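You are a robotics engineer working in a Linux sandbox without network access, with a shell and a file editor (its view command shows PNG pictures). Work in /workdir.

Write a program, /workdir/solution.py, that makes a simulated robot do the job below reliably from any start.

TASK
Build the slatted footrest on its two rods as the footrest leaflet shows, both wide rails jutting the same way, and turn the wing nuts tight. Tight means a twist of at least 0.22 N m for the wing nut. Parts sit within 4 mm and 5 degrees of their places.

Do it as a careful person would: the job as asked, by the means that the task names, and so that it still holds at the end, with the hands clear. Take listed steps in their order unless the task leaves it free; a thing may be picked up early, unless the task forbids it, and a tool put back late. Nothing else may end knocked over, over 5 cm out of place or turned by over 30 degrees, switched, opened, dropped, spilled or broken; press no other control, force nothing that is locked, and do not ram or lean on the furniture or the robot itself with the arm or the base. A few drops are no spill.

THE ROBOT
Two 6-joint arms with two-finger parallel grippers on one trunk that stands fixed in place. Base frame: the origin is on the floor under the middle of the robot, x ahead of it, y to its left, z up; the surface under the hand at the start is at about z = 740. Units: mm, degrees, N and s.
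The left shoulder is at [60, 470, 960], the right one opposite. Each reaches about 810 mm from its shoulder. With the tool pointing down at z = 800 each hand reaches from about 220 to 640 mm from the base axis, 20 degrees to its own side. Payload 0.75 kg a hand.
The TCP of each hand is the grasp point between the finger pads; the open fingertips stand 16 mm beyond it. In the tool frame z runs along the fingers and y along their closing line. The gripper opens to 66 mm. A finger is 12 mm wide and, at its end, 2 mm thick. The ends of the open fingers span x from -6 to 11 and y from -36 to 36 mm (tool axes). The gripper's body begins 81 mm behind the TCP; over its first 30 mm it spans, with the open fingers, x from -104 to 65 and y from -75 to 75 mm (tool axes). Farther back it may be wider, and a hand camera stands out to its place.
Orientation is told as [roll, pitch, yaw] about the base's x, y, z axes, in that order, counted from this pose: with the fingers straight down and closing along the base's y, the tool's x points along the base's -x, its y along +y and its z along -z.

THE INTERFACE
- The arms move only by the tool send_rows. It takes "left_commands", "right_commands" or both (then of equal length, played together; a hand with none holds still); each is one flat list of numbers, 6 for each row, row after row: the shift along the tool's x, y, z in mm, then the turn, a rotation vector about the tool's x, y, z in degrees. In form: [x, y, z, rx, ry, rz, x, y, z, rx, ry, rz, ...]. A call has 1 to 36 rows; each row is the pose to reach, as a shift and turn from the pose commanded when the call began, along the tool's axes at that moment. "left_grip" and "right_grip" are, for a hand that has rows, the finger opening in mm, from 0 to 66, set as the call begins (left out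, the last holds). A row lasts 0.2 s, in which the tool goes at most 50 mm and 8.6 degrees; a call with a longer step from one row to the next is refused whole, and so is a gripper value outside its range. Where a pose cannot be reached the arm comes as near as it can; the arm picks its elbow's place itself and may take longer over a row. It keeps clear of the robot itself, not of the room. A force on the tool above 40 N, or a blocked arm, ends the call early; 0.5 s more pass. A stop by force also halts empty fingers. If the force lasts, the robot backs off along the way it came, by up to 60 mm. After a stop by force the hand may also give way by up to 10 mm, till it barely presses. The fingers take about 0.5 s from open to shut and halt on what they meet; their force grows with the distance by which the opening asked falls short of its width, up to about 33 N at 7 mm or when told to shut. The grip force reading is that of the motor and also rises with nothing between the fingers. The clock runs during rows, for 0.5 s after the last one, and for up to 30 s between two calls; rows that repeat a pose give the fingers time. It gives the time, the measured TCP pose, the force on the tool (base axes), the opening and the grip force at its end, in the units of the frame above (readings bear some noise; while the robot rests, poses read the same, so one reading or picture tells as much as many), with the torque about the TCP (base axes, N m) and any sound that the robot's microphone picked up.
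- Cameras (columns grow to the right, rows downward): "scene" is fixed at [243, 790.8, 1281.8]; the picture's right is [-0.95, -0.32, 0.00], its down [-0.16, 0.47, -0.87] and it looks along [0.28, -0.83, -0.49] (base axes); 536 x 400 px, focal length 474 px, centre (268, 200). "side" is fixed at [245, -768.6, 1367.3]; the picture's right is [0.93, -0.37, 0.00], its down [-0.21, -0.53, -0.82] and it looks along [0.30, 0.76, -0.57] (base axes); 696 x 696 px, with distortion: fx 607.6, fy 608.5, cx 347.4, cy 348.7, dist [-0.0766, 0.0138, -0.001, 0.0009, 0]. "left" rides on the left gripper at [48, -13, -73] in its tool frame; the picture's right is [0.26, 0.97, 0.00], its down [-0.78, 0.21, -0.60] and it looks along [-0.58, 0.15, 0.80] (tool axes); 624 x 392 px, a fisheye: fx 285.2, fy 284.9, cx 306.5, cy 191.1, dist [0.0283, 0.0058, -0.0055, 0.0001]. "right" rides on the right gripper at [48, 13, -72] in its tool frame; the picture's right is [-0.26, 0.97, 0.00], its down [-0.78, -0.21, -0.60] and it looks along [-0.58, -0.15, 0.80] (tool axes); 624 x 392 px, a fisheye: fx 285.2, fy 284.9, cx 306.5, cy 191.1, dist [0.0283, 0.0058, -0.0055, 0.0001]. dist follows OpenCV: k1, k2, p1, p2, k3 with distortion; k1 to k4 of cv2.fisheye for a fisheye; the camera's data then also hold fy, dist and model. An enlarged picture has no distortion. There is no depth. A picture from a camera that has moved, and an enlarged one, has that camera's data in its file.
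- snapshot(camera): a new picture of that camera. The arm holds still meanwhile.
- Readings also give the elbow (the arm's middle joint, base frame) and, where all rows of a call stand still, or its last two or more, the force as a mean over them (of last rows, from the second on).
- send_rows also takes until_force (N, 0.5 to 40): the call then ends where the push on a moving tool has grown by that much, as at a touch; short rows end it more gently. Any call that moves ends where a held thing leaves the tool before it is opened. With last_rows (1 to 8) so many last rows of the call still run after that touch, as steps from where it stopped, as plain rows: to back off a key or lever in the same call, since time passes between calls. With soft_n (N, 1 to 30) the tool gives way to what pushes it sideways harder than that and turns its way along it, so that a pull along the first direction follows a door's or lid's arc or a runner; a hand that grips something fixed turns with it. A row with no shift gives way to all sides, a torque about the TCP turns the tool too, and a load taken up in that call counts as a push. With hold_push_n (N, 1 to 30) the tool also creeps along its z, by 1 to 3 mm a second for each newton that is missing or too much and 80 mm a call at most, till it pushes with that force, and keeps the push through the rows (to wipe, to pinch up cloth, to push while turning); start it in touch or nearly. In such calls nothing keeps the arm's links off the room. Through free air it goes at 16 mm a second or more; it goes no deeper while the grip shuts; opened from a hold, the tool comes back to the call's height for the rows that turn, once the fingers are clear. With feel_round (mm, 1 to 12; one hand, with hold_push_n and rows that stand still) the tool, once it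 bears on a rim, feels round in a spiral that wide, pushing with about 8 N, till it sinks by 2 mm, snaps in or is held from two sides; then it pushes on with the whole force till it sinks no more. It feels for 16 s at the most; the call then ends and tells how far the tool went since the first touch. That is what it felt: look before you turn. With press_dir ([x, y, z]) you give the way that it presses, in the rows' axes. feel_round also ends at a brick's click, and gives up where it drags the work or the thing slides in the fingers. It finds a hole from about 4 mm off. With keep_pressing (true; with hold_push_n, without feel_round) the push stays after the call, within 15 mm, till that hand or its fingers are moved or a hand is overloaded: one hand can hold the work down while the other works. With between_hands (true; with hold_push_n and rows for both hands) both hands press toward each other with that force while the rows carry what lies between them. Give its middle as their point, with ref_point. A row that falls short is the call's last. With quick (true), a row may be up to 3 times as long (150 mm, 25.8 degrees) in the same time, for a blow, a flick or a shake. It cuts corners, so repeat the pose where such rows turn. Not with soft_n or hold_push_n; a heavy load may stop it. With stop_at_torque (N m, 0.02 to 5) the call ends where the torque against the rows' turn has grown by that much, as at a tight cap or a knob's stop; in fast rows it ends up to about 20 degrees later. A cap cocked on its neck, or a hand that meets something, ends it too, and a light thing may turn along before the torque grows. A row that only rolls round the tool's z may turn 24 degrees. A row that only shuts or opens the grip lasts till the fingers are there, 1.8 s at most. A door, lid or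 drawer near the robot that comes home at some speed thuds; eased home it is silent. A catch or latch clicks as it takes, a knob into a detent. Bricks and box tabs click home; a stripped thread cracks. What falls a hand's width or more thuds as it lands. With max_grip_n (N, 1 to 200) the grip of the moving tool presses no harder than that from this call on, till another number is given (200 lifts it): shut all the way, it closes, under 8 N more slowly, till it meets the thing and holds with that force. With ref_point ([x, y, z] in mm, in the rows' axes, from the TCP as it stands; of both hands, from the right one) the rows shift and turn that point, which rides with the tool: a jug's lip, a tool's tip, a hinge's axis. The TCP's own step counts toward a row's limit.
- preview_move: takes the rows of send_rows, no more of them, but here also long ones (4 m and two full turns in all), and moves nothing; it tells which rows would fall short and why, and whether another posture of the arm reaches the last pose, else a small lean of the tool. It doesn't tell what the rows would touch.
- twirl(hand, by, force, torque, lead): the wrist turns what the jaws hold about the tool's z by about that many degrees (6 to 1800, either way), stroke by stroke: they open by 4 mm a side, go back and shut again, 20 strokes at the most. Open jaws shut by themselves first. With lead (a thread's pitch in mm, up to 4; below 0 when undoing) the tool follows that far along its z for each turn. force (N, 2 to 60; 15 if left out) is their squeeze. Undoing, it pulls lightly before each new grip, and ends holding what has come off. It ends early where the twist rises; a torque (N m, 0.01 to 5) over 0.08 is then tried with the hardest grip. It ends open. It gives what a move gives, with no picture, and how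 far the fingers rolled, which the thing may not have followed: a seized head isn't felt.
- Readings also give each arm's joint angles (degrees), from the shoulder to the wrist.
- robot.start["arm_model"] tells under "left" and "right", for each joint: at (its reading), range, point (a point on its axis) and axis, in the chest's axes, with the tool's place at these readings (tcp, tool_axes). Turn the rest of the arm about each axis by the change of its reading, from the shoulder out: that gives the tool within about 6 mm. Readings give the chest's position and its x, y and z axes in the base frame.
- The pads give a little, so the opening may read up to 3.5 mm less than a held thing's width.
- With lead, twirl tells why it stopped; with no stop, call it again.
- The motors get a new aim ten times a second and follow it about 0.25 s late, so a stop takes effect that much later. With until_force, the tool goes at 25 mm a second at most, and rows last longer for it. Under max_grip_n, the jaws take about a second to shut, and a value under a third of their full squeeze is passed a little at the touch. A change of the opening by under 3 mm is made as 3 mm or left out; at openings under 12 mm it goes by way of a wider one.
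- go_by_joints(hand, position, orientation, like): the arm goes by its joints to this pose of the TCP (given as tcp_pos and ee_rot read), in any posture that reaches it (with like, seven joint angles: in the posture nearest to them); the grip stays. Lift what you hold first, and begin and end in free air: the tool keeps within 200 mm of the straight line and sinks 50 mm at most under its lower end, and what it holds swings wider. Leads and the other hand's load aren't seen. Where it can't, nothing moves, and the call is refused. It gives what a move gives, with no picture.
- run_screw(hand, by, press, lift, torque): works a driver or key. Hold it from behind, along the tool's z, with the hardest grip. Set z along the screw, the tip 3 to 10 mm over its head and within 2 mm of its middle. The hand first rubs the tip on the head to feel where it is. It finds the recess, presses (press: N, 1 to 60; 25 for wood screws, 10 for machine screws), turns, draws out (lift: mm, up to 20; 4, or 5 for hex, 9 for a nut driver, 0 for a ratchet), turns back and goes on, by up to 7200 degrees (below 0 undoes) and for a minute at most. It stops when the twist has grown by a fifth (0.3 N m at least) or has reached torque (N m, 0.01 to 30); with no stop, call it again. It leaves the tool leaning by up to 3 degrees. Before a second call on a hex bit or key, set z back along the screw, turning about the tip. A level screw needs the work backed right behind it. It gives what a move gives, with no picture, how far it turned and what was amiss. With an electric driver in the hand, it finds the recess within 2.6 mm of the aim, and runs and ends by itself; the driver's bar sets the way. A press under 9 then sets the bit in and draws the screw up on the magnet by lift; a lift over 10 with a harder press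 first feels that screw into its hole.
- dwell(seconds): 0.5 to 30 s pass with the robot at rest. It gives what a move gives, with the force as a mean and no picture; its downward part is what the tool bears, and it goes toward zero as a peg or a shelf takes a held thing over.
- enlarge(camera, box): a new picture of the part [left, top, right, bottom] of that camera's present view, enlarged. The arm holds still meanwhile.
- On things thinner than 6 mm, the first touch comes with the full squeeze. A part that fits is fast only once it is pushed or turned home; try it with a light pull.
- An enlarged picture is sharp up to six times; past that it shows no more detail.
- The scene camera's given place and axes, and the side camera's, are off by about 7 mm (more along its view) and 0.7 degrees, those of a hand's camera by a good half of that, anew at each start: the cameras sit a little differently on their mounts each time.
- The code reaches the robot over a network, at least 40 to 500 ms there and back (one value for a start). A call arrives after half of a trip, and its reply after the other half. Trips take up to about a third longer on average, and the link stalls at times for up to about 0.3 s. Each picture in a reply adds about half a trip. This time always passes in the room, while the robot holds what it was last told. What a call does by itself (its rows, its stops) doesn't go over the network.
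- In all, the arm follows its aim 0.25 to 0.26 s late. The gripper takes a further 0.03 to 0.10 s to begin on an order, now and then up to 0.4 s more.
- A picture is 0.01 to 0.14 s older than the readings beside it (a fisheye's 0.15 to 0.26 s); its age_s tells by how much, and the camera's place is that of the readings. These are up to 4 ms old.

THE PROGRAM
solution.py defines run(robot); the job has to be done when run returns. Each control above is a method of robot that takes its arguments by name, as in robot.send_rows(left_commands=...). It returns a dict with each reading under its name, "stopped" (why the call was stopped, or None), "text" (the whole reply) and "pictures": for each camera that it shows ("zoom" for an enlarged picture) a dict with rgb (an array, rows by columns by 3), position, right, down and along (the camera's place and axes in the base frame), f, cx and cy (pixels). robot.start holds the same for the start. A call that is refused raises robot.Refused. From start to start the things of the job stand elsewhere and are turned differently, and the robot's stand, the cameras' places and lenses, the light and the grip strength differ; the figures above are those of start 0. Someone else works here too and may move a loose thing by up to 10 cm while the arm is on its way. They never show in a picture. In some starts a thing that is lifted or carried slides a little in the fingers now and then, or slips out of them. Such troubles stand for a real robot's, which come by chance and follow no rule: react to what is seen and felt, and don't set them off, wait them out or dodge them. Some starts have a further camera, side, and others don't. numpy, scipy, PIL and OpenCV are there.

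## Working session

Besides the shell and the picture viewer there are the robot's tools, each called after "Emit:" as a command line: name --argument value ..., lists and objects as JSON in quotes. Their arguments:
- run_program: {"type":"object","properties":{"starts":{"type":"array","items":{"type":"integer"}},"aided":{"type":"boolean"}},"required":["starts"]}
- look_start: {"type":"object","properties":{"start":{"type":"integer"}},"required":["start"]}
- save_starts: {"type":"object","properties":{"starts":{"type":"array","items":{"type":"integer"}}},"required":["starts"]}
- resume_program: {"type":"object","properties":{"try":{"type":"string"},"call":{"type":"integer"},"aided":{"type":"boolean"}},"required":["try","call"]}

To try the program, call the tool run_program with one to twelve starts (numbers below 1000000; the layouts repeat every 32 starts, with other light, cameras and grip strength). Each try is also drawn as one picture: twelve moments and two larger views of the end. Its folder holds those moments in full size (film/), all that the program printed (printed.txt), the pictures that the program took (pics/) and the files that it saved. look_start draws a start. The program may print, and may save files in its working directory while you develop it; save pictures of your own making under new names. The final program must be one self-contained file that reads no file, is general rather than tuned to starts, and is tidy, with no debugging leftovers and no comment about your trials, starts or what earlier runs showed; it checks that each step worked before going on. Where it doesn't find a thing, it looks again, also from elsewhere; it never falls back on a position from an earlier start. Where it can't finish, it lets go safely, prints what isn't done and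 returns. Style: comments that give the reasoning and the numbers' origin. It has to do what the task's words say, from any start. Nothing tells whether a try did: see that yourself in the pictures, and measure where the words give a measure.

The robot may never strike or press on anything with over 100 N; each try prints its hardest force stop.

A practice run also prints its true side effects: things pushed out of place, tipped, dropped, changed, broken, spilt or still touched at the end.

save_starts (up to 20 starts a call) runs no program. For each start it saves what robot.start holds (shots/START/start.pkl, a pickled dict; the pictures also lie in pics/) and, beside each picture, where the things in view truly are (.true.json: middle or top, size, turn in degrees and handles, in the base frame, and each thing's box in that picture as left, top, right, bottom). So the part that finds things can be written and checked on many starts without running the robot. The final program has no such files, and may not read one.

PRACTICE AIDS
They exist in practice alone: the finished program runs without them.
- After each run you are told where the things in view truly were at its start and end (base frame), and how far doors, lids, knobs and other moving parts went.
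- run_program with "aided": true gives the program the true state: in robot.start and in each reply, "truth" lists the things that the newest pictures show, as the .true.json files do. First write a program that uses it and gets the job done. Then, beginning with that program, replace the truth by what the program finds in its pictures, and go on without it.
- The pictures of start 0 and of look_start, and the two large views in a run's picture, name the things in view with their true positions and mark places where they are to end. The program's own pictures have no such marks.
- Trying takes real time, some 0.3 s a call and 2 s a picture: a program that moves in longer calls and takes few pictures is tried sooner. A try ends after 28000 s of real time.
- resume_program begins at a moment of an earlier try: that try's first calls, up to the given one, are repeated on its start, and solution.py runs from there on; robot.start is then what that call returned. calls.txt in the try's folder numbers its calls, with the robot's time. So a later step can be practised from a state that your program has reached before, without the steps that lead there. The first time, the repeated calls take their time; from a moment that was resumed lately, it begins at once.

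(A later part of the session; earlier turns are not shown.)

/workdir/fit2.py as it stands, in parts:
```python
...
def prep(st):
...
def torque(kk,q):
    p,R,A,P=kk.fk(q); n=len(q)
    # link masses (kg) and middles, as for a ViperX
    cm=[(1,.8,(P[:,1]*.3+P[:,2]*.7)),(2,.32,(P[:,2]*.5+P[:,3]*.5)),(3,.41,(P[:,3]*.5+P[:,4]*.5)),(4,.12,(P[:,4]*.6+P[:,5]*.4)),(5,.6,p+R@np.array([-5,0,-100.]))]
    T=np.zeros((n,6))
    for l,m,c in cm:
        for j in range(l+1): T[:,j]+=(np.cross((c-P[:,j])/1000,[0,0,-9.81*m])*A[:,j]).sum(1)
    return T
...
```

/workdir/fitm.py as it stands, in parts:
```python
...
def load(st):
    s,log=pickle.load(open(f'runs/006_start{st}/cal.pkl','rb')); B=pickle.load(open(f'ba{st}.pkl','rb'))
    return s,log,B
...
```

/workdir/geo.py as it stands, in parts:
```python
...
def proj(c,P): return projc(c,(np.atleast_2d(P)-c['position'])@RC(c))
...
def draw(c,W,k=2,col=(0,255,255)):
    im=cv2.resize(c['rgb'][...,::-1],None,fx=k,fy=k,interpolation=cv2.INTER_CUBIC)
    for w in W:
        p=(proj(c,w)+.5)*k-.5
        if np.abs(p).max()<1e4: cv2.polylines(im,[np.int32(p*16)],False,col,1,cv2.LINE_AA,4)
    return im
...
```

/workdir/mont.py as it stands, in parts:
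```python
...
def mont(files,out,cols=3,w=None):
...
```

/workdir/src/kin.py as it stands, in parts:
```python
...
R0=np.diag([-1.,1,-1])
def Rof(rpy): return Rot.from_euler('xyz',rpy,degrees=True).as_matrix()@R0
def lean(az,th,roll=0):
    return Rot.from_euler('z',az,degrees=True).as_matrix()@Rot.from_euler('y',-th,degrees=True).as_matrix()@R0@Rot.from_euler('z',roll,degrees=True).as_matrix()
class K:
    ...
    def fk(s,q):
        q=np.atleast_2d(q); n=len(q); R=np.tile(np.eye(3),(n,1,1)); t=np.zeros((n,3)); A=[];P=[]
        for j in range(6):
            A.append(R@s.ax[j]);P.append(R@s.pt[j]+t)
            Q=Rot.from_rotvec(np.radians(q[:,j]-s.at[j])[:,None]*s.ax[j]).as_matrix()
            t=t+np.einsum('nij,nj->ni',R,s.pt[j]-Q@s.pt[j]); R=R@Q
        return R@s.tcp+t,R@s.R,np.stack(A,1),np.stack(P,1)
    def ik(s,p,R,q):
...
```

Emit:
run_program --starts '[0]'

```text
start 0: the program crashed; ended at 71 s after 52 calls; force stops 0; side effects: none; picture: runs/009_start0/film.png
truly, at the start (base frame, mm): round spacer middle [457.0, 208.0, 750.0], turned 80.0 degrees; round spacer middle [542.0, 327.0, 750.0], turned 96.0 degrees; footrest slat middle [517.0, -174.0, 750.0], turned 177.0 degrees; round spacer middle [650.0, 166.0, 750.0], turned 105.0 degrees; round spacer middle [537.0, 258.0, 750.0], turned 115.0 degrees; footrest slat middle [679.0, -246.0, 750.0], turned -177.0 degrees; round spacer middle [678.0, 258.0, 750.0], turned 101.0 degrees; round spacer middle [664.0, 348.0, 750.0], turned 115.0 degrees; wide beech rail middle [593.0, -362.0, 750.0], turned -178.0 degrees; wing nut middle [349.0, 209.0, 752.0], turned 120.0 degrees; wing nut middle [468.0, 355.0, 752.0], turned 92.0 degrees; rail with two rods middle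 [557.0, 30.0, 817.0], turned -90.0 degrees; locking peg middle [469.0, 526.0, 760.0], turned 90.0 degrees; peg rest middle [472.0, 550.0, 750.0], turned -90.0 degrees; locking peg middle [469.0, 574.0, 760.0], turned 90.0 degrees
truly, at the end (base frame, mm): round spacer middle [457.0, 208.0, 750.0], turned 80.0 degrees; round spacer middle [542.0, 327.0, 750.0], turned 96.0 degrees; footrest slat middle [517.0, -174.0, 750.0], turned 177.0 degrees; round spacer middle [650.0, 166.0, 750.0], turned 105.0 degrees; round spacer middle [537.0, 258.0, 750.0], turned 115.0 degrees; footrest slat middle [679.0, -246.0, 750.0], turned -177.0 degrees; round spacer middle [678.0, 258.0, 750.0], turned 101.0 degrees; round spacer middle [664.0, 348.0, 750.0], turned 115.0 degrees; wide beech rail middle [593.0, -362.0, 750.0], turned -178.0 degrees; wing nut middle [349.0, 209.0, 752.0], turned 120.0 degrees; wing nut middle [468.0, 355.0, 752.0], turned 92.0 degrees; rail with two rods middle [557.0, 30.0, 817.0], turned -90.0 degrees; footrest leaflet middle [813.0, 93.0, 873.0], turned -90.0 degrees; locking peg middle [469.0, 526.0, 760.0], turned 90.0 degrees
/workdir/runs/009_start0 True
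Traceback (most recent call last):
  File "solution.py", line 53, in run
    send([u*((-1)**j*(9-j)*.7+(i if rep>3 else 0)) for j in range(10) for _ in range(2)]+[u*(i if rep>3 else 0)]); rec(robot.dwell(seconds=1))
    ~~~~^^^^^^^^^^^^^^^^^^^^^^^^^^^^^^^^^^^^^^^^^^^^^^^^^^^^^^^^^^^^^^^^^^^^^^^^^^^^^^^^^^^^^^^^^^^^^^^^^^^^^^^^^
  File "solution.py", line 44, in send
    r=robot.send_rows(**a); rec(r); return r
Refused: row 3 steps farther than a row can; nothing moved
```

```bash
cd /workdir; D=$(ls -d runs/*_start0 | tail -1); python3 -c "
import pickle,numpy as np
np.set_printoptions(precision=2,suppress=True,linewidth=200,floatmode='fixed',sign=' ')
for t,d in pickle.load(open('$D/id.pkl','rb')): print('%.0f'%t,'%.2f'%d['left'][0][1],*['%d'%round(100*x) for x in d['left'][1]],'|',*['%d'%round(100*x) for x in d['right'][1][:3]])"
```

```text
5 0.00 -1 31 107 3 2 15 | -12 31 30
6 0.25 14 65 94 9 21 27 | 10 60 34
7 0.50 16 90 78 15 42 34 | 11 78 84
8 0.75 16 92 142 57 25 75 | 11 103 85
9 1.00 25 136 133 75 90 84 | 26 143 134
11 1.00 30 135 144 72 79 90 | 27 147 129
14 1.00 29 141 137 73 100 89 | 27 152 127
15 1.25 39 149 157 122 101 89 | 45 160 164
16 1.50 52 177 173 121 115 150 | 48 180 190
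17 1.75 53 205 192 161 155 160 | 51 206 188
18 2.00 64 222 237 188 174 148 | 64 221 242
20 2.00 63 223 246 189 173 146 | 67 229 244
22 2.00 67 224 260 188 168 150 | 67 233 247
24 1.75 69 227 259 188 176 152 | 65 242 238
25 1.50 66 234 248 172 161 139 | 65 240 201
26 1.25 52 234 193 154 127 124 | 54 240 194
27 1.00 55 239 153 103 125 99 | 55 243 138
28 1.00 54 237 151 103 119 97 | 55 239 140
31 1.00 52 225 156 104 116 95 | 54 236 137
32 0.75 49 234 136 76 98 88 | 46 234 140
34 0.50 40 230 99 58 89 80 | 29 228 121
35 0.25 23 231 89 43 19 16 | 28 233 91
36 0.00 25 194 105 6 -29 10 | 3 201 84
37 -0.25 18 170 96 -23 -36 12 | 0 185 39
38 -0.50 -4 169 42 -49 -30 6 | -3 160 6
39 -0.75 -22 118 34 -49 -102 -83 | -7 140 -34
40 -1.00 -30 89 37 -71 -128 -94 | -29 127 -47
42 -1.25 -39 87 -13 -110 -127 -105 | -29 87 -52
43 -1.50 -41 27 -43 -144 -188 -102 | -52 37 -56
44 -1.75 -52 26 -51 -198 -183 -141 | -52 26 -84
45 -2.00 -64 5 -84 -194 -191 -161 | -69 18 -146
47 -2.00 -65 -5 -79 -193 -194 -162 | -69 -7 -139
50 -2.00 -66 -18 -80 -192 -200 -163 | -67 -16 -147
51 -1.75 -65 -14 -97 -204 -208 -155 | -68 -20 -138
52 -1.50 -62 -23 -84 -161 -191 -153 | -70 -18 -142
53 -1.25 -64 -22 -73 -143 -141 -158 | -70 -21 -90
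54 -1.00 -60 -23 -61 -111 -79 -96 | -45 -21 -91
55 -0.75 -53 -23 -34 -65 -74 -100 | -36 -23 -75
56 -0.50 -47 -23 16 -63 -75 -86 | -15 -13 -36
58 -0.25 -31 -5 30 -21 -45 -79 | -15 18 -22
59 0.00 -1 34 31 -29 16 25 | -5 20 39
60 0.25 -3 51 64 4 16 13 | -2 49 70
61 0.50 -2 68 82 58 20 20 | -1 84 74
62 0.75 8 99 109 79 61 19 | 20 106 105
63 1.00 38 125 135 72 78 116 | 24 126 116
65 1.00 38 129 134 72 85 116 | 25 129 117
68 1.00 42 134 142 71 82 120 | 22 135 128
69 -3.00 -98 -97 -155 -310 -303 -265 | -119 -75 -261
```

```bash
cd /workdir; cat src/kin.py - > solution.py <<'E'
import pickle,os
def run(robot):
    s=robot.start; H=('left','right')
    k={h:K(s['arm_model'][h]) for h in H}
    T={'left':(np.array([547,140,950.]),lean(-34,25)),'right':(np.array([547,-120,950.]),lean(36,30))}
    cmd={};log=[];cur={}
    def qof(r,h):
        q=np.array(r[h+'_joint angles'])[[0,1,3,4,5,6]]
        a,b,A,P=k[h].fk(q); J=np.radians(np.r_[np.cross(A[0],a-P[0]).T,np.degrees(A[0].T)])
        e=np.r_[np.array(r[h+'_tcp_pos'])-a[0],Rot.from_matrix(Rof(r[h+'_ee_rot'])@b[0].T).as_rotvec(degrees=True)]
        return q+np.linalg.solve(J.T@J+np.eye(6),J.T@e)
    for h in H:
        rpy=Rot.from_matrix(T[h][1]@R0).as_euler('xyz',degrees=True)
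        r=robot.go_by_joints(hand=h,position=list(T[h][0]),orientation=list(rpy))
        cmd[h]=k[h].ik(*T[h],qof(r,h))
    base={h:cmd[h].copy() for h in H}
    def send(tag,ds,**kw):
        a={}
        for h in H:
            d=np.array(ds[h] if isinstance(ds,dict) else ds)
            p0,Ra,_,_=k[h].fk(cmd[h]); p,R,_,_=k[h].fk(base[h]+d)
            a[h+'_commands']=np.c_[(p-p0)@Ra[0],Rot.from_matrix(Ra[0].T@R).as_rotvec(degrees=True)].ravel().tolist(); cmd[h]=base[h]+d[-1]
        r=robot.send_rows(**a,**kw); rec(tag,r); return r
    def rec(tag,r):
        for h in H: cur[h]=qof(r,h)-base[h]
        log.append((tag,r['clock'],{h:(cmd[h]-base[h],cur[h],np.array(r[h+'_tcp_pos'])-k[h].fk(cmd[h])[0][0]) for h in H})); pickle.dump(log,open('id.pkl','wb'))
    rng=np.random.default_rng(0)
    amp=np.array([.6,1.6,-1.2,1,1,1.])
    for mode,n,rep,g in(('d1',12,1,1.5),('d2',10,2,1),('d3',30,1,1.2)):
        for t in range(6):
            c=rng.uniform(-1,1,6)*.7
            send(mode,[c+amp*g*(-1)**j*(n-j)/n for j in range(n) for _ in range(rep)]+[c,c],quick=True)
    bias={h:cmd[h]-base[h]-cur[h] for h in H}
    for sg in(1,-1):
      for A in(.5,.5,.7,.7,.9,.9,1.1,1.1,1.4):
        c={h:cur[h]+bias[h] for h in H}
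        send('p%.1f'%(A*sg),{h:[c[h]+sg*A*np.array([.5,1.6,1,.6,.6,.9]),c[h],c[h]] for h in H},quick=True)
E
```

```text
(no output)
```

Emit:
run_program --starts '[0]'

```text
start 0: the program ran to its end; ended at 130 s after 38 calls; force stops 0; side effects: none; picture: runs/010_start0/film.png
truly, at the start (base frame, mm): round spacer middle [457.0, 208.0, 750.0], turned 80.0 degrees; round spacer middle [542.0, 327.0, 750.0], turned 96.0 degrees; footrest slat middle [517.0, -174.0, 750.0], turned 177.0 degrees; round spacer middle [650.0, 166.0, 750.0], turned 105.0 degrees; round spacer middle [537.0, 258.0, 750.0], turned 115.0 degrees; footrest slat middle [679.0, -246.0, 750.0], turned -177.0 degrees; round spacer middle [678.0, 258.0, 750.0], turned 101.0 degrees; round spacer middle [664.0, 348.0, 750.0], turned 115.0 degrees; wide beech rail middle [593.0, -362.0, 750.0], turned -178.0 degrees; wing nut middle [349.0, 209.0, 752.0], turned 120.0 degrees; wing nut middle [468.0, 355.0, 752.0], turned 92.0 degrees; rail with two rods middle [557.0, 30.0, 817.0], turned -90.0 degrees; locking peg middle [469.0, 526.0, 760.0], turned 90.0 degrees; peg rest middle [472.0, 550.0, 750.0], turned -90.0 degrees; locking peg middle [469.0, 574.0, 760.0], turned 90.0 degrees
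truly, at the end (base frame, mm): round spacer middle [457.0, 208.0, 750.0], turned 80.0 degrees; round spacer middle [542.0, 327.0, 750.0], turned 96.0 degrees; footrest slat middle [517.0, -174.0, 750.0], turned 177.0 degrees; round spacer middle [650.0, 166.0, 750.0], turned 105.0 degrees; round spacer middle [537.0, 258.0, 750.0], turned 115.0 degrees; footrest slat middle [679.0, -246.0, 750.0], turned -177.0 degrees; round spacer middle [678.0, 258.0, 750.0], turned 101.0 degrees; round spacer middle [664.0, 348.0, 750.0], turned 115.0 degrees; wide beech rail middle [593.0, -362.0, 750.0], turned -178.0 degrees; wing nut middle [349.0, 209.0, 752.0], turned 120.0 degrees; wing nut middle [468.0, 355.0, 752.0], turned 92.0 degrees; rail with two rods middle [557.0, 30.0, 817.0], turned -90.0 degrees; footrest leaflet middle [813.0, 93.0, 873.0], turned -90.0 degrees; locking peg middle [469.0, 526.0, 760.0], turned 90.0 degrees; peg rest middle [472.0, 550.0, 750.0], turned -90.0 degrees
```

```bash
cd /workdir; D=$(ls -d runs/*_start0 | tail -1); python3 -c "
import pickle,numpy as np
f=lambda v:' '.join('%d'%round(100*x) for x in v)
L=pickle.load(open('$D/id.pkl','rb'))
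for i,(tag,t,d) in enumerate(L):
    if tag[0]=='d': print(tag,*[f(d[h][0]-d[h][1])+' '+str(d[h][2].round(1))+' |' for h in d])
    else: print(tag,*[f(d[h][1]-L[i-1][2][h][1])+' |' for h in d])"
```

```text
d1 7 -132 -70 2 10 9 [ -1.9   2.2 -18. ] | 11 -137 -28 -2 -9 -3 [ -0.7  -1.9 -16.4] |
d1 -2 -128 -30 3 -21 3 [ -2.1   1.2 -15.4] | 4 -110 -40 -18 5 9 [ -1.6  -1.1 -14.1] |
d1 2 -143 -56 -2 6 10 [ -2.    1.6 -18.2] | 5 -159 -24 18 -11 -6 [ -0.9  -1.9 -18.4] |
d1 -6 -132 -9 1 -11 -8 [ -1.1   0.  -14.4] | 8 -99 3 1 -35 8 [ -0.4  -1.3 -10.9] |
d1 2 -86 -70 -3 -5 12 [ -2.8   2.  -13.4] | -2 -125 -73 -11 -3 16 [ -3.3  -1.8 -17.9] |
d1 15 -124 -25 -7 11 38 [ -0.    1.7 -14.2] | 1 -138 9 -16 -25 5 [ -0.7  -0.2 -14.3] |
d2 -7 -153 -26 2 -61 20 [ -3.6   1.6 -18.1] | 7 -123 -65 -14 11 24 [ -2.3  -2.1 -17. ] |
d2 -13 -141 -41 25 -25 -18 [ -2.7   1.1 -17.6] | 4 -113 -80 -20 -2 -12 [ -3.   -2.1 -17.3] |
d2 0 -101 -100 -5 14 11 [ -3.7   2.3 -16.5] | 0 -119 -64 -1 -8 -14 [ -3.   -2.  -16.8] |
d2 -5 -148 -38 22 -16 -28 [ -1.9   1.5 -18. ] | 5 -117 -66 -4 -3 -6 [ -2.3  -2.1 -16.8] |
d2 12 -102 -63 4 -4 -3 [ -1.6   2.7 -14.7] | 1 -114 -40 11 -7 -21 [ -1.5  -1.5 -14.9] |
d2 -7 -132 -83 18 15 -6 [ -3.1   1.8 -18.7] | -4 -132 -39 -1 17 25 [ -1.7  -0.6 -16.2] |
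d3 -6 -134 -45 3 -4 1 [ -2.5   1.1 -16.7] | 2 -125 -48 -5 -2 1 [ -2.1  -1.6 -16.4] |
d3 0 -138 -59 -9 -10 -6 [ -2.8   1.7 -18. ] | -2 -129 -55 21 -4 -13 [ -2.1  -2.1 -17.2] |
d3 4 -106 -92 -3 -4 17 [ -3.6   2.7 -17. ] | -7 -123 -43 5 -15 2 [ -2.6  -1.1 -16. ] |
d3 -3 -109 -65 14 -9 -12 [ -2.7   2.1 -15.5] | -6 -120 -49 13 -9 -20 [ -2.4  -1.4 -16. ] |
d3 -4 -109 -49 -2 -25 4 [ -3.1   1.5 -14.7] | 3 -127 -51 -14 9 17 [ -2.2  -1.4 -16.5] |
d3 -2 -117 -56 7 -10 -3 [ -2.6   1.7 -15.8] | 4 -127 -46 12 2 -8 [ -1.5  -2.  -16.4] |
p0.5 0 -1 1 8 1 -3 | 0 -2 5 0 17 0 |
p0.5 -3 -6 22 9 -16 -4 | 5 0 1 4 20 5 |
p0.7 3 3 19 25 -2 4 | 11 -1 14 8 31 8 |
p0.7 -1 -2 35 19 -35 -2 | 9 -1 1 17 34 8 |
p0.9 10 4 37 9 1 27 | 17 3 32 4 23 40 |
p0.9 15 3 36 10 14 14 | 21 2 27 28 23 10 |
p1.1 15 14 62 18 3 7 | 16 18 50 30 1 12 |
p1.1 -13 16 31 34 6 -21 | 20 8 44 24 -3 2 |
p1.4 9 57 31 0 22 10 | 30 80 -5 27 54 16 |
p-0.5 -23 -3 -3 0 -22 -26 | -3 0 -18 9 0 0 |
p-0.5 -14 -1 -3 0 -3 -21 | 2 -3 -10 11 11 2 |
p-0.7 -13 -3 -5 -4 4 -44 | 0 -2 -15 19 -1 -21 |
p-0.7 -13 -4 -16 -1 23 -16 | 0 -5 -3 1 0 -29 |
p-0.9 -22 3 -48 0 -6 -30 | 0 -12 -43 18 19 -20 |
p-0.9 -15 -7 -24 -17 -5 -41 | -1 -27 21 13 -30 -20 |
p-1.1 -18 -46 -10 -5 -8 -46 | -16 -46 2 -17 -28 -17 |
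p-1.1 4 -39 35 -39 -55 -5 | -19 -8 -4 3 -25 -34 |
p-1.4 -5 -79 19 -16 -36 -7 | -26 -41 -66 13 10 -45 |
```

```bash
cd /workdir; cat > fit3.py <<'E'
from fit2 import *
def skew(v):
    z=0*v[:,0]; return np.stack([np.c_[z,-v[:,2],v[:,1]],np.c_[v[:,2],z,-v[:,0]],np.c_[-v[:,1],v[:,0],z]],1)
def fkx(s,q,y):
    # y: link stretches (3), base shift (3), base tilt (2), twists of joints (4)
    n=len(q); R=np.tile(Rot.from_rotvec([y[6],y[7],0],degrees=True).as_matrix(),(n,1,1)); t=s.pt[0]-R@s.pt[0]+y[3:6]
    for j in range(6):
        Q=Rot.from_rotvec(np.radians(q[:,j]-s.at[j])[:,None]*s.ax[j]).as_matrix()
        t=t+np.einsum('nij,nj->ni',R,s.pt[j]-Q@s.pt[j]); R=R@Q
        if j in(1,2):
            d=s.pt[j+1]-s.pt[j]; d/=np.linalg.norm(d); t=t+R@(d*y[j-1])
            w=Rot.from_rotvec(d*y[7+j]+np.cross(d,s.ax[j])*y[9+j],degrees=True).as_matrix(); c=s.pt[j+1]
            t=t+R@(c-w@c); R=R@w
    return R@s.tcp+t,R@s.R
for st in map(int,sys.argv[2:]):
  s,log,B,k,M,Q,lag=prep(st); H=np.array([r['hand'] for r in log]); ok=B['en']<1
  ci,pi,D=B['ci'][ok],B['pi'][ok],B['D'][ok]; good=np.bincount(pi)[pi]>=3; ci,pi,D=ci[good],pi[good],D[good]; u,pi=np.unique(pi,return_inverse=True)
  T=np.zeros_like(Q)
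  for h in k: T[H==h]=torque(k[h],Q[H==h])
  for mode in sys.argv[1].split(','):
    X=B['X'][u].copy()
    def poses(x):
        R=np.zeros((len(Q),3,3));P=np.zeros((len(Q),3))
        for a,h in enumerate(k):
            y=x[a*55:a*55+55];i=H==h
            q=Q[i]+y[:6]+y[12:18]*T[i]+y[18:24]*np.tanh(T[i]/.03)+y[36:42]*lag[i]+y[42:48]*np.sin(np.radians(Q[i]))+y[48:54]*np.cos(np.radians(Q[i]))
            p,Rt=fkx(k[h],q,y[24:36]); P[i]=p+Rt@(M[h][0]+y[6:9]); R[i]=Rt@Rot.from_rotvec(y[9:12],degrees=True).as_matrix()@M[h][1]
        return R,P
    z=lambda c,v,n:[v if c in mode else 1e-5]*n
    sig=np.tile(np.r_[[2]*6,[4]*3,[.5]*3,z('f',.1,3),z('f',1,3),z('b',.3,6),z('l',2,3),z('s',2,3),z('t',.5,2),z('w',.5,4),z('g',.3,6),z('e',.3,12),1],2)
    x=np.zeros(110); n=len(X); tab=np.zeros(n,bool)
    for it in range(14):
        R,P=poses(x*sig); G=np.zeros((len(Q),6,110))
        for j in range(110):
            if sig[j]<1e-4: continue
            e=x.copy(); e[j]+=1e-3; R2,P2=poses(e*sig); G[:,:3,j]=(P2-P)*1e3; G[:,3:,j]=Rot.from_matrix(R2@R.transpose(0,2,1)).as_rotvec()*1e3
        v=X[pi]-P[ci];L=np.linalg.norm(v,axis=1);uu=v/L[:,None];d=np.einsum('nij,nj->ni',R[ci],D); f=285/.25
        e=(uu-d)*f;en=np.linalg.norm(e,axis=1);sc=max(2,60/2**it);w=1/np.sqrt(1+(en/sc)**2)
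        Jx=(np.eye(3)-uu[:,:,None]*uu[:,None,:])/L[:,None,None]*f*w[:,None,None]
        Jc=np.concatenate([-Jx,skew(d)*f*w[:,None,None]],2)@G[ci]; e=e*w[:,None]
        V=np.tile(np.eye(3)*1e-6,(n,1,1));np.add.at(V,pi,Jx.transpose(0,2,1)@Jx); W=np.zeros((n,3,110));np.add.at(W,pi,Jx.transpose(0,2,1)@Jc); gx=np.zeros((n,3));np.add.at(gx,pi,np.einsum('nij,ni->nj',Jx,e))
        if it in(7,9,11) and 'p' in mode: tab=(np.abs(X[:,2]-740)<(4 if it==7 else 2.5))&(X[:,0]<720)&(X[:,0]>230)&(np.abs(X[:,1])<450)
        V[tab,2,2]+=1/.3**2; gx[tab,2]+=(X[tab,2]-740)/.3**2
        Vi=np.linalg.inv(V); J2=Jc.reshape(-1,110); VW=Vi@W
        S=J2.T@J2+np.eye(110)-W.reshape(-1,110).T@VW.reshape(-1,110); g=J2.T@e.ravel()+x-VW.reshape(-1,110).T@gx.ravel()
        dx=-np.linalg.solve(S,g); x+=dx; X-=np.einsum('nij,nj->ni',Vi,gx)+VW@dx
    print('start',st,mode,'cost %.0f'%((sc**2*np.log1p((en/sc)**2)).sum()+x@x),'med %.3f'%(np.median(en)*.25),tab.sum()); sd=np.sqrt(np.diag(np.linalg.inv(S)))*sig; y=x*sig
    for a in(0,55):
        if 'v' in mode:
          print('   ',*[f'{nm}{y[a+i:a+j]}' for nm,i,j in[('off',0,6),('mount',6,12),('flex',12,18),('bl',18,24),('len',24,26),('sh',27,30),('tilt',30,32),('tw',32,36),('lag',36,42),('ecc',42,54)] if sig[a+i]>1e-4])
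    if 'V' in mode: print('   sd',sd[:18])
E
python3 fit3.py pvV,pf,pb,pl,ps,pt,pw,pg,pe,pfblstwge 0 1 2
```

```text
start 0 pvV cost 5562 med 0.220 88
    off[ 0.16  0.32 -0.6  -0.44 -0.68 -2.09] mount[-0.33 -1.63 -5.32 -0.27 -0.61  0.15]
    off[ 0.48  0.11 -0.31 -1.42 -1.07  3.11] mount[-0.62  4.36 -4.7  -0.2  -0.72  0.13]
   sd [0.01 0.02 0.02 0.   0.01 0.48 0.12 0.41 0.08 0.01 0.01 0.48 0.   0.   0.   0.   0.   0.  ]
start 0 pf cost 5541 med 0.218 88
start 0 pb cost 5532 med 0.218 89
start 0 pl cost 5453 med 0.218 87
start 0 ps cost 5418 med 0.217 88
start 0 pt cost 5484 med 0.217 89
start 0 pw cost 5500 med 0.222 88
start 0 pg cost 5450 med 0.215 86
start 0 pe cost 5426 med 0.213 88
start 0 pfblstwge cost 4973 med 0.203 88
start 1 pvV cost 6209 med 0.233 80
    off[ 0.7  -0.15 -0.26 -0.64 -1.41  1.73] mount[ 7.58 -3.3  -2.02 -0.65 -0.02 -0.09]
    off[-0.42 -0.26 -0.13 -0.13  0.33 -1.51] mount[-2.39 -0.66 -0.29 -0.09 -0.1  -0.09]
   sd [0.01 0.02 0.03 0.   0.02 0.48 0.14 0.47 0.09 0.01 0.01 0.48 0.   0.   0.   0.   0.   0.  ]
start 1 pf cost 6124 med 0.229 83
start 1 pb cost 6164 med 0.229 82
start 1 pl cost 6186 med 0.231 82
start 1 ps cost 6140 med 0.229 83
start 1 pt cost 6026 med 0.227 85
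start 1 pw cost 6171 med 0.232 81
start 1 pg cost 6012 med 0.229 83
start 1 pe cost 5973 med 0.226 82
start 1 pfblstwge cost 5434 med 0.216 86
start 2 pvV cost 3944 med 0.219 29
    off[ 0.01  0.33 -0.27 -0.7   0.21  0.51] mount[-1.97  1.59 -8.03 -0.31  0.07 -0.05]
    off[-0.68  0.05 -0.07  2.47 -0.47 -0.85] mount[ 1.38  1.73 -2.87 -0.13 -0.2  -0.07]
   sd [0.01 0.02 0.03 0.   0.02 0.48 0.12 0.41 0.12 0.01 0.01 0.48 0.   0.   0.   0.   0.   0.  ]
start 2 pf cost 3828 med 0.212 28
start 2 pb cost 3886 med 0.216 27
start 2 pl cost 3857 med 0.213 29
start 2 ps cost 3852 med 0.212 28
start 2 pt cost 3892 med 0.215 28
start 2 pw cost 3885 med 0.216 28
start 2 pg cost 3855 med 0.214 28
start 2 pe cost 3792 med 0.210 28
start 2 pfblstwge cost 3612 med 0.204 27
```

```bash
cd /workdir; python3 fit3.py pvfblstwge 0 1 2;  python3 fit3.py pvg,pvgf 0 1
```

```text
start 0 pvfblstwge cost 4973 med 0.203 88
    off[ 0.19  0.47 -0.55 -0.38 -0.71 -2.1 ] mount[ 0.08 -1.69 -5.32 -0.28 -0.64  0.15] flex[ 0.   -0.07  0.05  0.13 -0.02 -0.02] bl[ 0.    0.01 -0.01 -0.03 -0.02 -0.03] len[1.56 0.64] sh[-0.01 -0.84 -0.29] tilt[0.08 0.13] tw[-0.02  0.03 -0.02 -0.06] lag[-0.04 -0.   -0.02 -0.01 -0.04 -0.01] ecc[-0.09  0.28 -0.04 -0.01  0.02  0.04 -0.13 -0.1   0.05  0.    0.03  0.  ]
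    off[-0.03  0.09  0.49 -1.48 -1.33  3.09] mount[-0.42  4.25 -5.02 -0.22 -0.75  0.14] flex[ 0.   -0.02 -0.07 -0.38 -0.5  -0.03] bl[ 0.    0.    0.01  0.07  0.03 -0.11] len[0.38 2.09] sh[ 0.01  0.84 -1.32] tilt[ 0.09 -0.23] tw[ 0.1  -0.1   0.05 -0.1 ] lag[-0.01 -0.01 -0.04 -0.03 -0.07 -0.01] ecc[ 0.32  0.03 -0.04  0.18  0.24  0.05  0.18 -0.26  0.22  0.13  0.26 -0.02]
start 1 pvfblstwge cost 5434 med 0.216 86
    off[ 0.97 -0.87 -0.39 -0.14 -1.31  1.75] mount[ 7.82 -3.23 -2.93 -0.63 -0.07 -0.09] flex[ 0.   -0.04  0.05  0.32 -0.36 -0.07] bl[ 0.   -0.02 -0.01 -0.    0.05 -0.19] len[ 0.19 -0.79] sh[-0.07 -0.07  0.37] tilt[0.  0.7] tw[ 0.08  0.01 -0.02 -0.08] lag[ 0.05  0.01 -0.05  0.06 -0.04 -0.07] ecc[-0.15  0.38 -0.03  0.03 -0.01  0.02 -0.22  0.64 -0.03 -0.46 -0.02 -0.  ]
    off[-0.17 -0.35  0.01 -0.22  0.11 -1.45] mount[-2.25 -0.7  -1.98 -0.09 -0.09 -0.09] flex[ 0.   -0.03  0.08 -1.16 -0.66  0.  ] bl[ 0.   -0.01  0.    0.04 -0.04 -0.04] len[1.18 0.33] sh[ 0.07  0.07 -1.21] tilt[-0.06  0.31] tw[ 0.02 -0.02 -0.07 -0.06] lag[-0.   -0.   -0.04  0.07 -0.09  0.  ] ecc[-0.03  0.03 -0.3  -0.43  0.17  0.05 -0.11  0.23  0.16  0.08  0.39 -0.04]
start 2 pvfblstwge cost 3612 med 0.204 27
    off[ 0.06 -0.03 -0.26 -0.44  0.27  0.53] mount[-1.72  1.47 -8.36 -0.32  0.05 -0.05] flex[ 0.    0.01  0.01 -0.34 -0.35 -0.02] bl[ 0.   -0.   -0.01  0.02  0.02 -0.07] len[-0.74 -0.06] sh[-0.06  0.16  1.37] tilt[0.05 0.04] tw[-0.03  0.03 -0.05 -0.06] lag[-0.01 -0.01 -0.03 -0.01 -0.07 -0.03] ecc[-0.03  0.08  0.05 -0.1  -0.14  0.05 -0.12  0.24  0.05 -0.2   0.04  0.02]
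    off[-0.91 -0.39  0.03  2.3  -0.17 -0.79] mount[ 1.52  1.74 -3.97 -0.13 -0.16 -0.07] flex[ 0.    0.05  0.01 -0.35 -0.79  0.  ] bl[ 0.   -0.01  0.   -0.04 -0.04  0.06] len[-0.14  0.81] sh[ 0.06 -0.16 -0.18] tilt[0.1 0.2] tw[ 0.04  0.14  0.03 -0.01] lag[ 0.    0.01  0.01 -0.03  0.04 -0.01] ecc[ 0.22 -0.38  0.04 -0.06 -0.25  0.02  0.21 -0.01  0.24  0.02  0.31 -0.04]
start 0 pvg cost 5450 med 0.215 86
    off[ 0.15  0.32 -0.61 -0.42 -0.67 -2.09] mount[-0.28 -1.62 -5.21 -0.27 -0.62  0.15] lag[-0.04 -0.   -0.02 -0.01 -0.03 -0.01]
    off[ 0.49  0.11 -0.3  -1.41 -1.11  3.11] mount[-0.65  4.33 -4.72 -0.2  -0.71  0.14] lag[-0.01 -0.   -0.02  0.03 -0.04  0.01]
start 0 pvgf cost 5436 med 0.214 90
    off[ 0.15  0.36 -0.69 -0.42 -0.67 -2.09] mount[-0.24 -1.63 -5.31 -0.28 -0.63  0.15] flex[ 0.   -0.    0.02  0.12 -0.07 -0.14] lag[-0.04 -0.   -0.02  0.01 -0.04 -0.  ]
    off[ 0.49  0.09 -0.19 -1.41 -1.08  3.11] mount[-0.62  4.28 -5.   -0.21 -0.72  0.14] flex[ 0.    0.01 -0.04  0.03 -0.06 -1.04] lag[-0.01 -0.   -0.02  0.03 -0.04  0.01]
start 1 pvg cost 6012 med 0.229 83
    off[ 0.7  -0.23 -0.13 -0.63 -1.44  1.75] mount[ 7.63 -3.27 -1.67 -0.63 -0.02 -0.09] lag[ 0.03  0.02  0.    0.03  0.01 -0.04]
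    off[-0.4  -0.24 -0.12 -0.13  0.29 -1.5 ] mount[-2.43 -0.68 -0.38 -0.1  -0.09 -0.09] lag[-0.01  0.    0.    0.05 -0.01  0.01]
start 1 pvgf cost 5886 med 0.226 84
    off[ 0.68  0.13 -0.45 -0.65 -1.39  1.76] mount[ 7.73 -3.17 -2.14 -0.62 -0.04 -0.09] flex[ 0.   -0.03  0.05  0.31 -0.1  -2.  ] lag[ 0.04  0.02 -0.03  0.06 -0.   -0.03]
    off[-0.39  0.03 -0.37 -0.13  0.27 -1.5 ] mount[-2.42 -0.79 -0.58 -0.11 -0.09 -0.09] flex[ 0.   -0.02  0.04  0.04 -0.02 -0.62] lag[-0.01  0.   -0.01  0.04 -0.04  0.01]
```

```bash
cd /workdir; cat > src/a_base.py <<'E'
import itertools

import cv2
import numpy as np
from scipy import ndimage
from scipy.optimize import least_squares
from scipy.spatial.transform import Rotation

UP = np.array([0.0, 0.0, 1.0])
TOOL_DOWN = np.diag([-1.0, 1.0, -1.0])   # the tool's axes at orientation [0, 0, 0]


class Trouble(Exception):
    """A step did not work; the text says what was seen."""


def turn(rotvec):
    """Rotation matrices from rotation vectors in degrees."""
    return Rotation.from_rotvec(rotvec, degrees=True).as_matrix()


def turn_of(matrix):
    """Rotation vectors in degrees from rotation matrices."""
    return Rotation.from_matrix(matrix).as_rotvec(degrees=True)


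def heading(azimuth):
    return np.array([np.cos(np.radians(azimuth)), np.sin(np.radians(azimuth)), 0.0])


def azimuth_of(v):
    return np.degrees(np.arctan2(v[1], v[0]))


def wrap(angle, period=360.0):
    return (angle + period / 2) % period - period / 2


def unit(v):
    return v / np.linalg.norm(v, axis=-1, keepdims=True)


def stance(azimuth, lean, roll=0.0):
    """Tool axes with the fingers leaning from straight down toward the azimuth, then rolled about themselves.

    Without roll the jaws close level, across the azimuth, and the hand's camera is on the lower side."""
    return turn([0, 0, azimuth]) @ turn([0, -lean, 0]) @ TOOL_DOWN @ turn([0, 0, roll])


def skew(v):
    out = np.zeros(v.shape + (3,))
    out[..., 2, 1], out[..., 0, 2], out[..., 1, 0] = v[..., 0], v[..., 1], v[..., 2]
    return out - np.swapaxes(out, -1, -2)
E
cat > src/b_arm.py <<'E'


# ---------------------------------------------------------------------------------------------------------------
# The arms
# ---------------------------------------------------------------------------------------------------------------
JOINTS = [0, 1, 3, 4, 5, 6]   # the third of the seven listed joints is a dummy with no range
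DRAG = np.array([0.15, 0.8, 0.4, 0.15, 0.2, 0.3])
BREAKAWAY = np.array([0.33, 1.5, 0.55, 0.33, 0.35, 0.6])
SAG = np.array([0.0, 0.15, 0.15, 0.0, 0.3, 0.0])


class Arm:
    def __init__(self, start, side):
        model = start["arm_model"][side]
        chest, axes = np.array(start["chest position"]), np.array(start["chest axes"])
        self.side = side
        self.at = np.array(model["at"])[JOINTS]
        self.limits = np.array(model["range"])[JOINTS]
        self.points = np.array(model["point"])[JOINTS] @ axes + chest
        self.axes = unit(np.array(model["axis"])[JOINTS] @ axes)
        self.tcp0 = np.array(model["tcp"]) @ axes + chest
        self.tool0 = Rotation.from_matrix((np.array(model["tool_axes"]) @ axes).T).as_matrix()
        self.shoulder = self.points[1]
        self.hand_length = np.linalg.norm(self.tcp0 - self.points[4])
        picture = start["pictures"][side]
        self.eye = self.tool0.T @ (picture["position"] - self.tcp0)
        self.eye_axes = self.tool0.T @ camera_axes(picture)
        self.errors = np.zeros(12)
        self.read(start)
        self.aim = self.q.copy()
        self.goal = self.q.copy()
        self.trim = np.zeros(6)

    def chain(self, q):
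        q = np.atleast_2d(q)
        R, t = np.tile(np.eye(3), (len(q), 1, 1)), np.zeros((len(q), 3))
        axes, points = [], []
        for axis, point, angle in zip(self.axes, self.points, np.radians(q - self.at).T):
            axes.append(R @ axis)
            points.append(R @ point + t)
            K = skew(axis)
            R = R @ (np.eye(3) + np.sin(angle)[:, None, None] * K + (1 - np.cos(angle))[:, None, None] * (K @ K))
            t = points[-1] - R @ point
        return R @ self.tcp0 + t, R @ self.tool0, np.stack(axes, 1), np.stack(points, 1)

    def jacobian(self, q):
        p, R, axes, points = (a[0] for a in self.chain(q))
        return p, R, np.r_[np.radians(np.cross(axes, p - points).T), axes.T]

    def fit_joints(self, p, R, seed):
        q = np.array(seed, float)
        for _ in range(40):
            p_now, R_now, J = self.jacobian(q)
            step = np.linalg.solve(J.T @ J + 1e-4 * np.eye(6), J.T @ np.r_[p - p_now, turn_of(R @ R_now.T)])
            q += step * min(1.0, 10 / (np.abs(step).max() + 1e-9))
            if np.abs(step).max() < 1e-3:
                break
        return q

    def pose(self, q=None):
        p, R = self.chain((self.q if q is None else q) + self.errors[:6])[:2]
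        return p[0], R[0]

    def solve(self, p, R, seed):
        return self.fit_joints(p, R, seed + self.errors[:6]) - self.errors[:6]

    def cameras(self, q, errors=None):
        e = self.errors if errors is None else errors
        p, R = self.chain(q + e[:6])[:2]
        return p + R @ (self.eye + e[6:9]), R @ turn(e[9:12]) @ self.eye_axes

    def joints_of(self, picture):
        R = camera_axes(picture) @ self.eye_axes.T
        return self.fit_joints(picture["position"] - R @ self.eye, R, self.q)

    def read(self, reply):
        q = np.array(reply[self.side + "_joint angles"])[JOINTS]
        p, R, J = self.jacobian(q)
        told = Rotation.from_euler("xyz", reply[self.side + "_ee_rot"], degrees=True).as_matrix() @ TOOL_DOWN
        miss = np.r_[reply[self.side + "_tcp_pos"] - p, turn_of(told @ R.T)]
        self.q = q + np.linalg.solve(J.T @ J + np.eye(6), J.T @ miss)
        self.gap = reply[self.side + "_finger_gap"]
        self.squeeze = reply[self.side + "_grip_force"]
        self.force = np.array(reply.get(self.side + "_mean force", reply[self.side + "_wrist_force"]))
        self.torque = np.array(reply[self.side + "_torque"])

    def weight(self, q):
        p, R, axes, points = self.chain(q)
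        middles = [0.3 * points[:, 1] + 0.7 * points[:, 2], (points[:, 2] + points[:, 3]) / 2,
                   (points[:, 3] + points[:, 4]) / 2, (points[:, 4] + points[:, 5]) / 2, p - 100 * R[:, :, 2]]
        torques = np.zeros((len(p), 6))
        for link, (mass, middle) in enumerate(zip((0.8, 0.32, 0.41, 0.12, 0.6), middles), 2):
            lever = (middle[:, None] - points[:, :link]) / 1000
            torques[:, :link] += (np.cross(lever, -9.81 * mass * UP) * axes[:, :link]).sum(2)
        return torques

    def bias(self, q):
        return self.trim - SAG * self.weight(q)


def camera_axes(picture):
    return Rotation.from_matrix(np.c_[picture["right"], picture["down"], picture["along"]]).as_matrix()


class Motion:
    def __init__(self, robot):
        self.robot = robot
        self.left, self.right = self.arms = [Arm(robot.start, side) for side in ("left", "right")]

    def take(self, reply):
        for arm in self.arms:
            arm.read(reply)
        return reply

    def play(self, aims, grips=None, **options):
        """Sends joint aims {arm: rows of angles} as tool rows. Returns why the robot stopped early, or None."""
        count = max(len(rows) for rows in aims.values())
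        for first in range(0, count, 36):
            call, ends = dict(options), {}
            for arm, rows in aims.items():
                part = rows[np.minimum(np.arange(first, min(first + 36, count)), len(rows) - 1)]
                p, R = arm.chain(np.r_[[arm.aim], part])[:2]
                call[arm.side + "_commands"] = np.c_[(p[1:] - p[0]) @ R[0], turn_of(R[0].T @ R[1:])].ravel().tolist()
                if grips and arm in grips and first == 0:
                    call[arm.side + "_grip"] = float(grips[arm])
                ends[arm] = part[-1]
            reply = self.take(self.robot.send_rows(**call))
            for arm in aims:
                arm.aim = arm.q + arm.bias(arm.q)[0] if reply["stopped"] else ends[arm]
            if reply["stopped"]:
                return reply["stopped"]
        return None

    def line(self, arm, poses, speed):
        """Joint rows along straight lines through the poses, from the arm's last goal."""
        rows = [arm.goal]
        for p1, R1 in poses:
            p0, R0 = arm.pose(rows[-1])
            w = turn_of(R1 @ R0.T)
            n = int(max(np.linalg.norm(p1 - p0) / (0.2 * speed), np.linalg.norm(w) / 7.0)) + 1
            for s in np.arange(1, n + 1) / n:
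                rows.append(arm.solve(p0 + s * (p1 - p0), turn(s * w) @ R0, rows[-1]))
        return np.array(rows[1:])

    def follow(self, paths, grips=None, shake=0, **options):
        aims = {}
        for arm, path in paths.items():
            way = np.clip(np.diff(np.r_[[arm.goal], path], axis=0) / 0.1, -1, 1)
            rows = path + arm.bias(path) + DRAG * way
            rest = path[-1] + arm.bias(path[-1])
            if shake:
                size = np.geomspace(np.array([2.0, 1.3, 2.0, 2.0, 2.0, 1.6]), 0.45, shake) * BREAKAWAY
                sign = (-1.0) ** np.arange(shake)[:, None] * np.array([1, 1, -1, 1, 1, 1])
                aims[arm] = np.r_[rows, rest + size * sign, rest]
            else:
                aims[arm] = np.r_[rows, rows[-1:], rest]
            arm.goal = path[-1]
        return self.play(aims, grips, quick=True, **options)

    def move(self, arm, *poses, speed=170, grip=None, shake=0):
        return self.follow({arm: self.line(arm, poses, speed)}, None if grip is None else {arm: grip}, shake)
E
cat > src/dev.py <<'E'

import pickle,os,time
np.set_printoptions(precision=2,suppress=True,linewidth=200)
CAL0={'left':[0.16,0.32,-0.6,-0.44,-0.68,-2.09,-0.33,-1.63,-5.32,-0.27,-0.61,0.15],'right':[0.48,0.11,-0.31,-1.42,-1.07,3.11,-0.62,4.36,-4.7,-0.2,-0.72,0.13]}
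def V(*a): return np.array(a,float)
SHOTS=[]
def shot(m,arm,tag,box=None):
    r=m.robot.snapshot(camera=arm.side) if box is None else m.robot.enlarge(camera=arm.side,box=box)
    c=dict(r['pictures'][arm.side if box is None else 'zoom']); q=arm.joints_of(c); P,R=arm.cameras(q)
    c.update(position=P[0],right=R[0][:,0],down=R[0][:,1],along=R[0][:,2],tag=tag,tools={a.side:a.pose(q if a is arm else None) for a in m.arms})
    SHOTS.append(c); pickle.dump(SHOTS,open('shots.pkl','wb')); cv2.imwrite(f's{len(SHOTS)-1:02d}_{tag}.png',c['rgb'][...,::-1]); return c
def rep(arm,tag=''):
    p,R=arm.pose(); g,Rg=arm.pose(arm.goal)
    print(tag,arm.side,p.round(1),'err',(p-g).round(1),turn_of(R@Rg.T).round(1),'gap',arm.gap,arm.squeeze,'F',arm.force,'T',arm.torque)
E
cat src/a_base.py src/b_arm.py src/dev.py - > solution.py <<'E'
def run(robot):
    m=Motion(robot); L,R=m.arms
    for a in m.arms: a.errors=np.array(CAL0[a.side])
    t=time.time()
    for p,az,th in[((300,300,1000),0,0),((400,300,1000),0,0),((560,280,1000),-20,25),((640,280,860),-20,35),((400,250,840),-30,10),((547,140,950),-34,25)]:
        m.follow({L:m.line(L,[(V(*p),stance(az,th))],170),R:m.line(R,[(V(p[0],-p[1],p[2]),stance(-az,th))],170)},shake=22)
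        for a in m.arms: print(a.side,p,'lag',a.aim-a.q,'tau',a.weight(a.q)[0],'err',a.pose()[0]-a.pose(a.goal)[0])
    print(time.time()-t)
    m.move(R,(V(400,-200,980),stance(90,25)))
    for roll in(0,90,180):
        m.move(L,(V(420,170,900),stance(0 if roll==0 else -20,0,0 if roll==0 else -roll*.8)),grip=46)
        if roll==0: m.move(R,(V(400,-130,960),stance(90,50)))
        shot(m,R,'hand',[190,20,430,260])
E
```

```text
(no output)
```

Emit:
run_program --starts '[0]'

```text
start 0: the program ran to its end; ended at 56 s after 14 calls; force stops 0; side effects: none; picture: runs/011_start0/film.png
truly, at the start (base frame, mm): round spacer middle [457.0, 208.0, 750.0], turned 80.0 degrees; round spacer middle [542.0, 327.0, 750.0], turned 96.0 degrees; footrest slat middle [517.0, -174.0, 750.0], turned 177.0 degrees; round spacer middle [650.0, 166.0, 750.0], turned 105.0 degrees; round spacer middle [537.0, 258.0, 750.0], turned 115.0 degrees; footrest slat middle [679.0, -246.0, 750.0], turned -177.0 degrees; round spacer middle [678.0, 258.0, 750.0], turned 101.0 degrees; round spacer middle [664.0, 348.0, 750.0], turned 115.0 degrees; wide beech rail middle [593.0, -362.0, 750.0], turned -178.0 degrees; wing nut middle [349.0, 209.0, 752.0], turned 120.0 degrees; wing nut middle [468.0, 355.0, 752.0], turned 92.0 degrees; rail with two rods middle [557.0, 30.0, 817.0], turned -90.0 degrees; locking peg middle [469.0, 526.0, 760.0], turned 90.0 degrees; peg rest middle [472.0, 550.0, 750.0], turned -90.0 degrees; locking peg middle [469.0, 574.0, 760.0], turned 90.0 degrees
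truly, at the end (base frame, mm): round spacer middle [457.0, 208.0, 750.0], turned 80.0 degrees; round spacer middle [542.0, 327.0, 750.0], turned 96.0 degrees; footrest slat middle [517.0, -174.0, 750.0], turned 177.0 degrees; round spacer middle [650.0, 166.0, 750.0], turned 105.0 degrees; round spacer middle [537.0, 258.0, 750.0], turned 115.0 degrees; footrest slat middle [679.0, -246.0, 750.0], turned -177.0 degrees; round spacer middle [678.0, 258.0, 750.0], turned 101.0 degrees; round spacer middle [664.0, 348.0, 750.0], turned 115.0 degrees; wide beech rail middle [593.0, -362.0, 750.0], turned -178.0 degrees; wing nut middle [349.0, 209.0, 752.0], turned 120.0 degrees; wing nut middle [468.0, 355.0, 752.0], turned 92.0 degrees; rail with two rods middle [557.0, 30.0, 817.0], turned -90.0 degrees; locking peg middle [469.0, 526.0, 760.0], turned 90.0 degrees; footrest leaflet middle [813.0, 93.0, 873.0], turned -90.0 degrees; peg rest middle [472.0, 550.0, 750.0], turned -90.0 degrees; locking peg middle [469.0, 574.0, 760.0], turned 90.0 degrees
left (300, 300, 1000) lag [ 0.11  0.14 -0.14 -0.05 -0.01  0.14] tau [ 0.    3.29  3.36 -0.01 -0.   -0.  ] err [ 1.17 -0.32  5.16]
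right (300, 300, 1000) lag [ 0.23  0.24 -0.34 -0.44  0.2   0.41] tau [ 0.    3.3   3.36 -0.02 -0.    0.  ] err [0.52 0.77 4.67]
left (400, 300, 1000) lag [ 0.19 -0.24 -0.12 -0.11  0.14  0.11] tau [ 0.    4.98  3.39 -0.01  0.   -0.  ] err [ 2.   -0.02  5.41]
right (400, 300, 1000) lag [ 0.34 -0.17 -0.3  -0.63  0.09  0.42] tau [ 0.    4.99  3.38 -0.02 -0.    0.  ] err [0.72 0.28 4.97]
left (560, 280, 1000) lag [ 0.14 -0.28 -0.42 -0.43 -0.05  0.28] tau [ 0.    6.61  3.68 -0.    0.27  0.  ] err [0.04 0.04 7.65]
right (560, 280, 1000) lag [ 0.23 -0.65  0.03 -0.95 -0.25  0.41] tau [ 0.    6.67  3.68 -0.02  0.27 -0.  ] err [1.12 1.06 6.93]
left (640, 280, 860) lag [ 0.02 -0.88 -0.02 -0.49 -0.    0.07] tau [ 0.    7.92  3.44 -0.02  0.37  0.  ] err [ 3.03 -1.58  6.73]
right (640, 280, 860) lag [ 0.03 -0.88 -0.01 -1.05  0.13  0.37] tau [ 0.    7.94  3.44 -0.03  0.37 -0.  ] err [3.25 2.42 7.18]
left (400, 250, 840) lag [ 0.07 -0.15  0.07 -0.21  0.06  0.14] tau [0.   5.47 2.77 0.   0.12 0.  ] err [ 4.13 -2.68  7.09]
right (400, 250, 840) lag [-0.05 -0.12 -0.03 -0.81  0.04  0.37] tau [ 0.    5.49  2.76 -0.01  0.11 -0.  ] err [2.32 4.13 6.81]
left (547, 140, 950) lag [ 0.02 -0.88  0.19 -0.02 -0.18 -0.1 ] tau [ 0.    7.73  3.67 -0.    0.27  0.  ] err [ 2.34 -1.35  7.62]
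right (547, 140, 950) lag [ 0.11 -0.77  0.04 -0.64 -0.11  0.26] tau [ 0.    7.74  3.66 -0.02  0.27 -0.  ] err [1.52 1.89 7.93]
42.667845726013184
```

```bash
cd /workdir; cat > grid.py <<'E'
import pickle,sys
from geo import *; from mont import mont
S=pickle.load(open(sys.argv[1]+'/shots.pkl','rb')); out=[]
for c in S:
    if not c['tag'].startswith('hand'): continue
    p,R=c['tools']['left']; v=R.T@(c['position']-p); ax=1 if abs(v[0])>abs(v[1]) else 0; e=np.eye(3)[ax]; W=[]
    for a in range(-100,101,20): W.append(line(p+R@(e*a+[0,0,20]),p+R@(e*a+[0,0,-220])))
    for z in range(-220,21,20): W.append(line(p+R@(e*-100+[0,0,z]),p+R@(e*100+[0,0,z])))
    c['rgb']=(255*(c['rgb']/255)**.6).astype(np.uint8)
    im=draw(c,W,1,(0,200,0)); 
    for t,x in (('0',[0,0,0]),('+100'+'xy'[ax],e*100),('z-100',[0,0,-100])): cv2.putText(im,t,tuple(np.int32(proj(c,p+R@x)[0])),0,.5,(0,0,255),2)
    out.append(im); print(v)
mont(out,'v/a.png',3)
E
python3 grid.py runs/011_start0
```

```text
[  34.96699267 -384.83202577  -64.91342811]
[ 326.23992513 -208.80598514  -64.53942731]
[300.10987142 244.68344408 -64.02639292]
```

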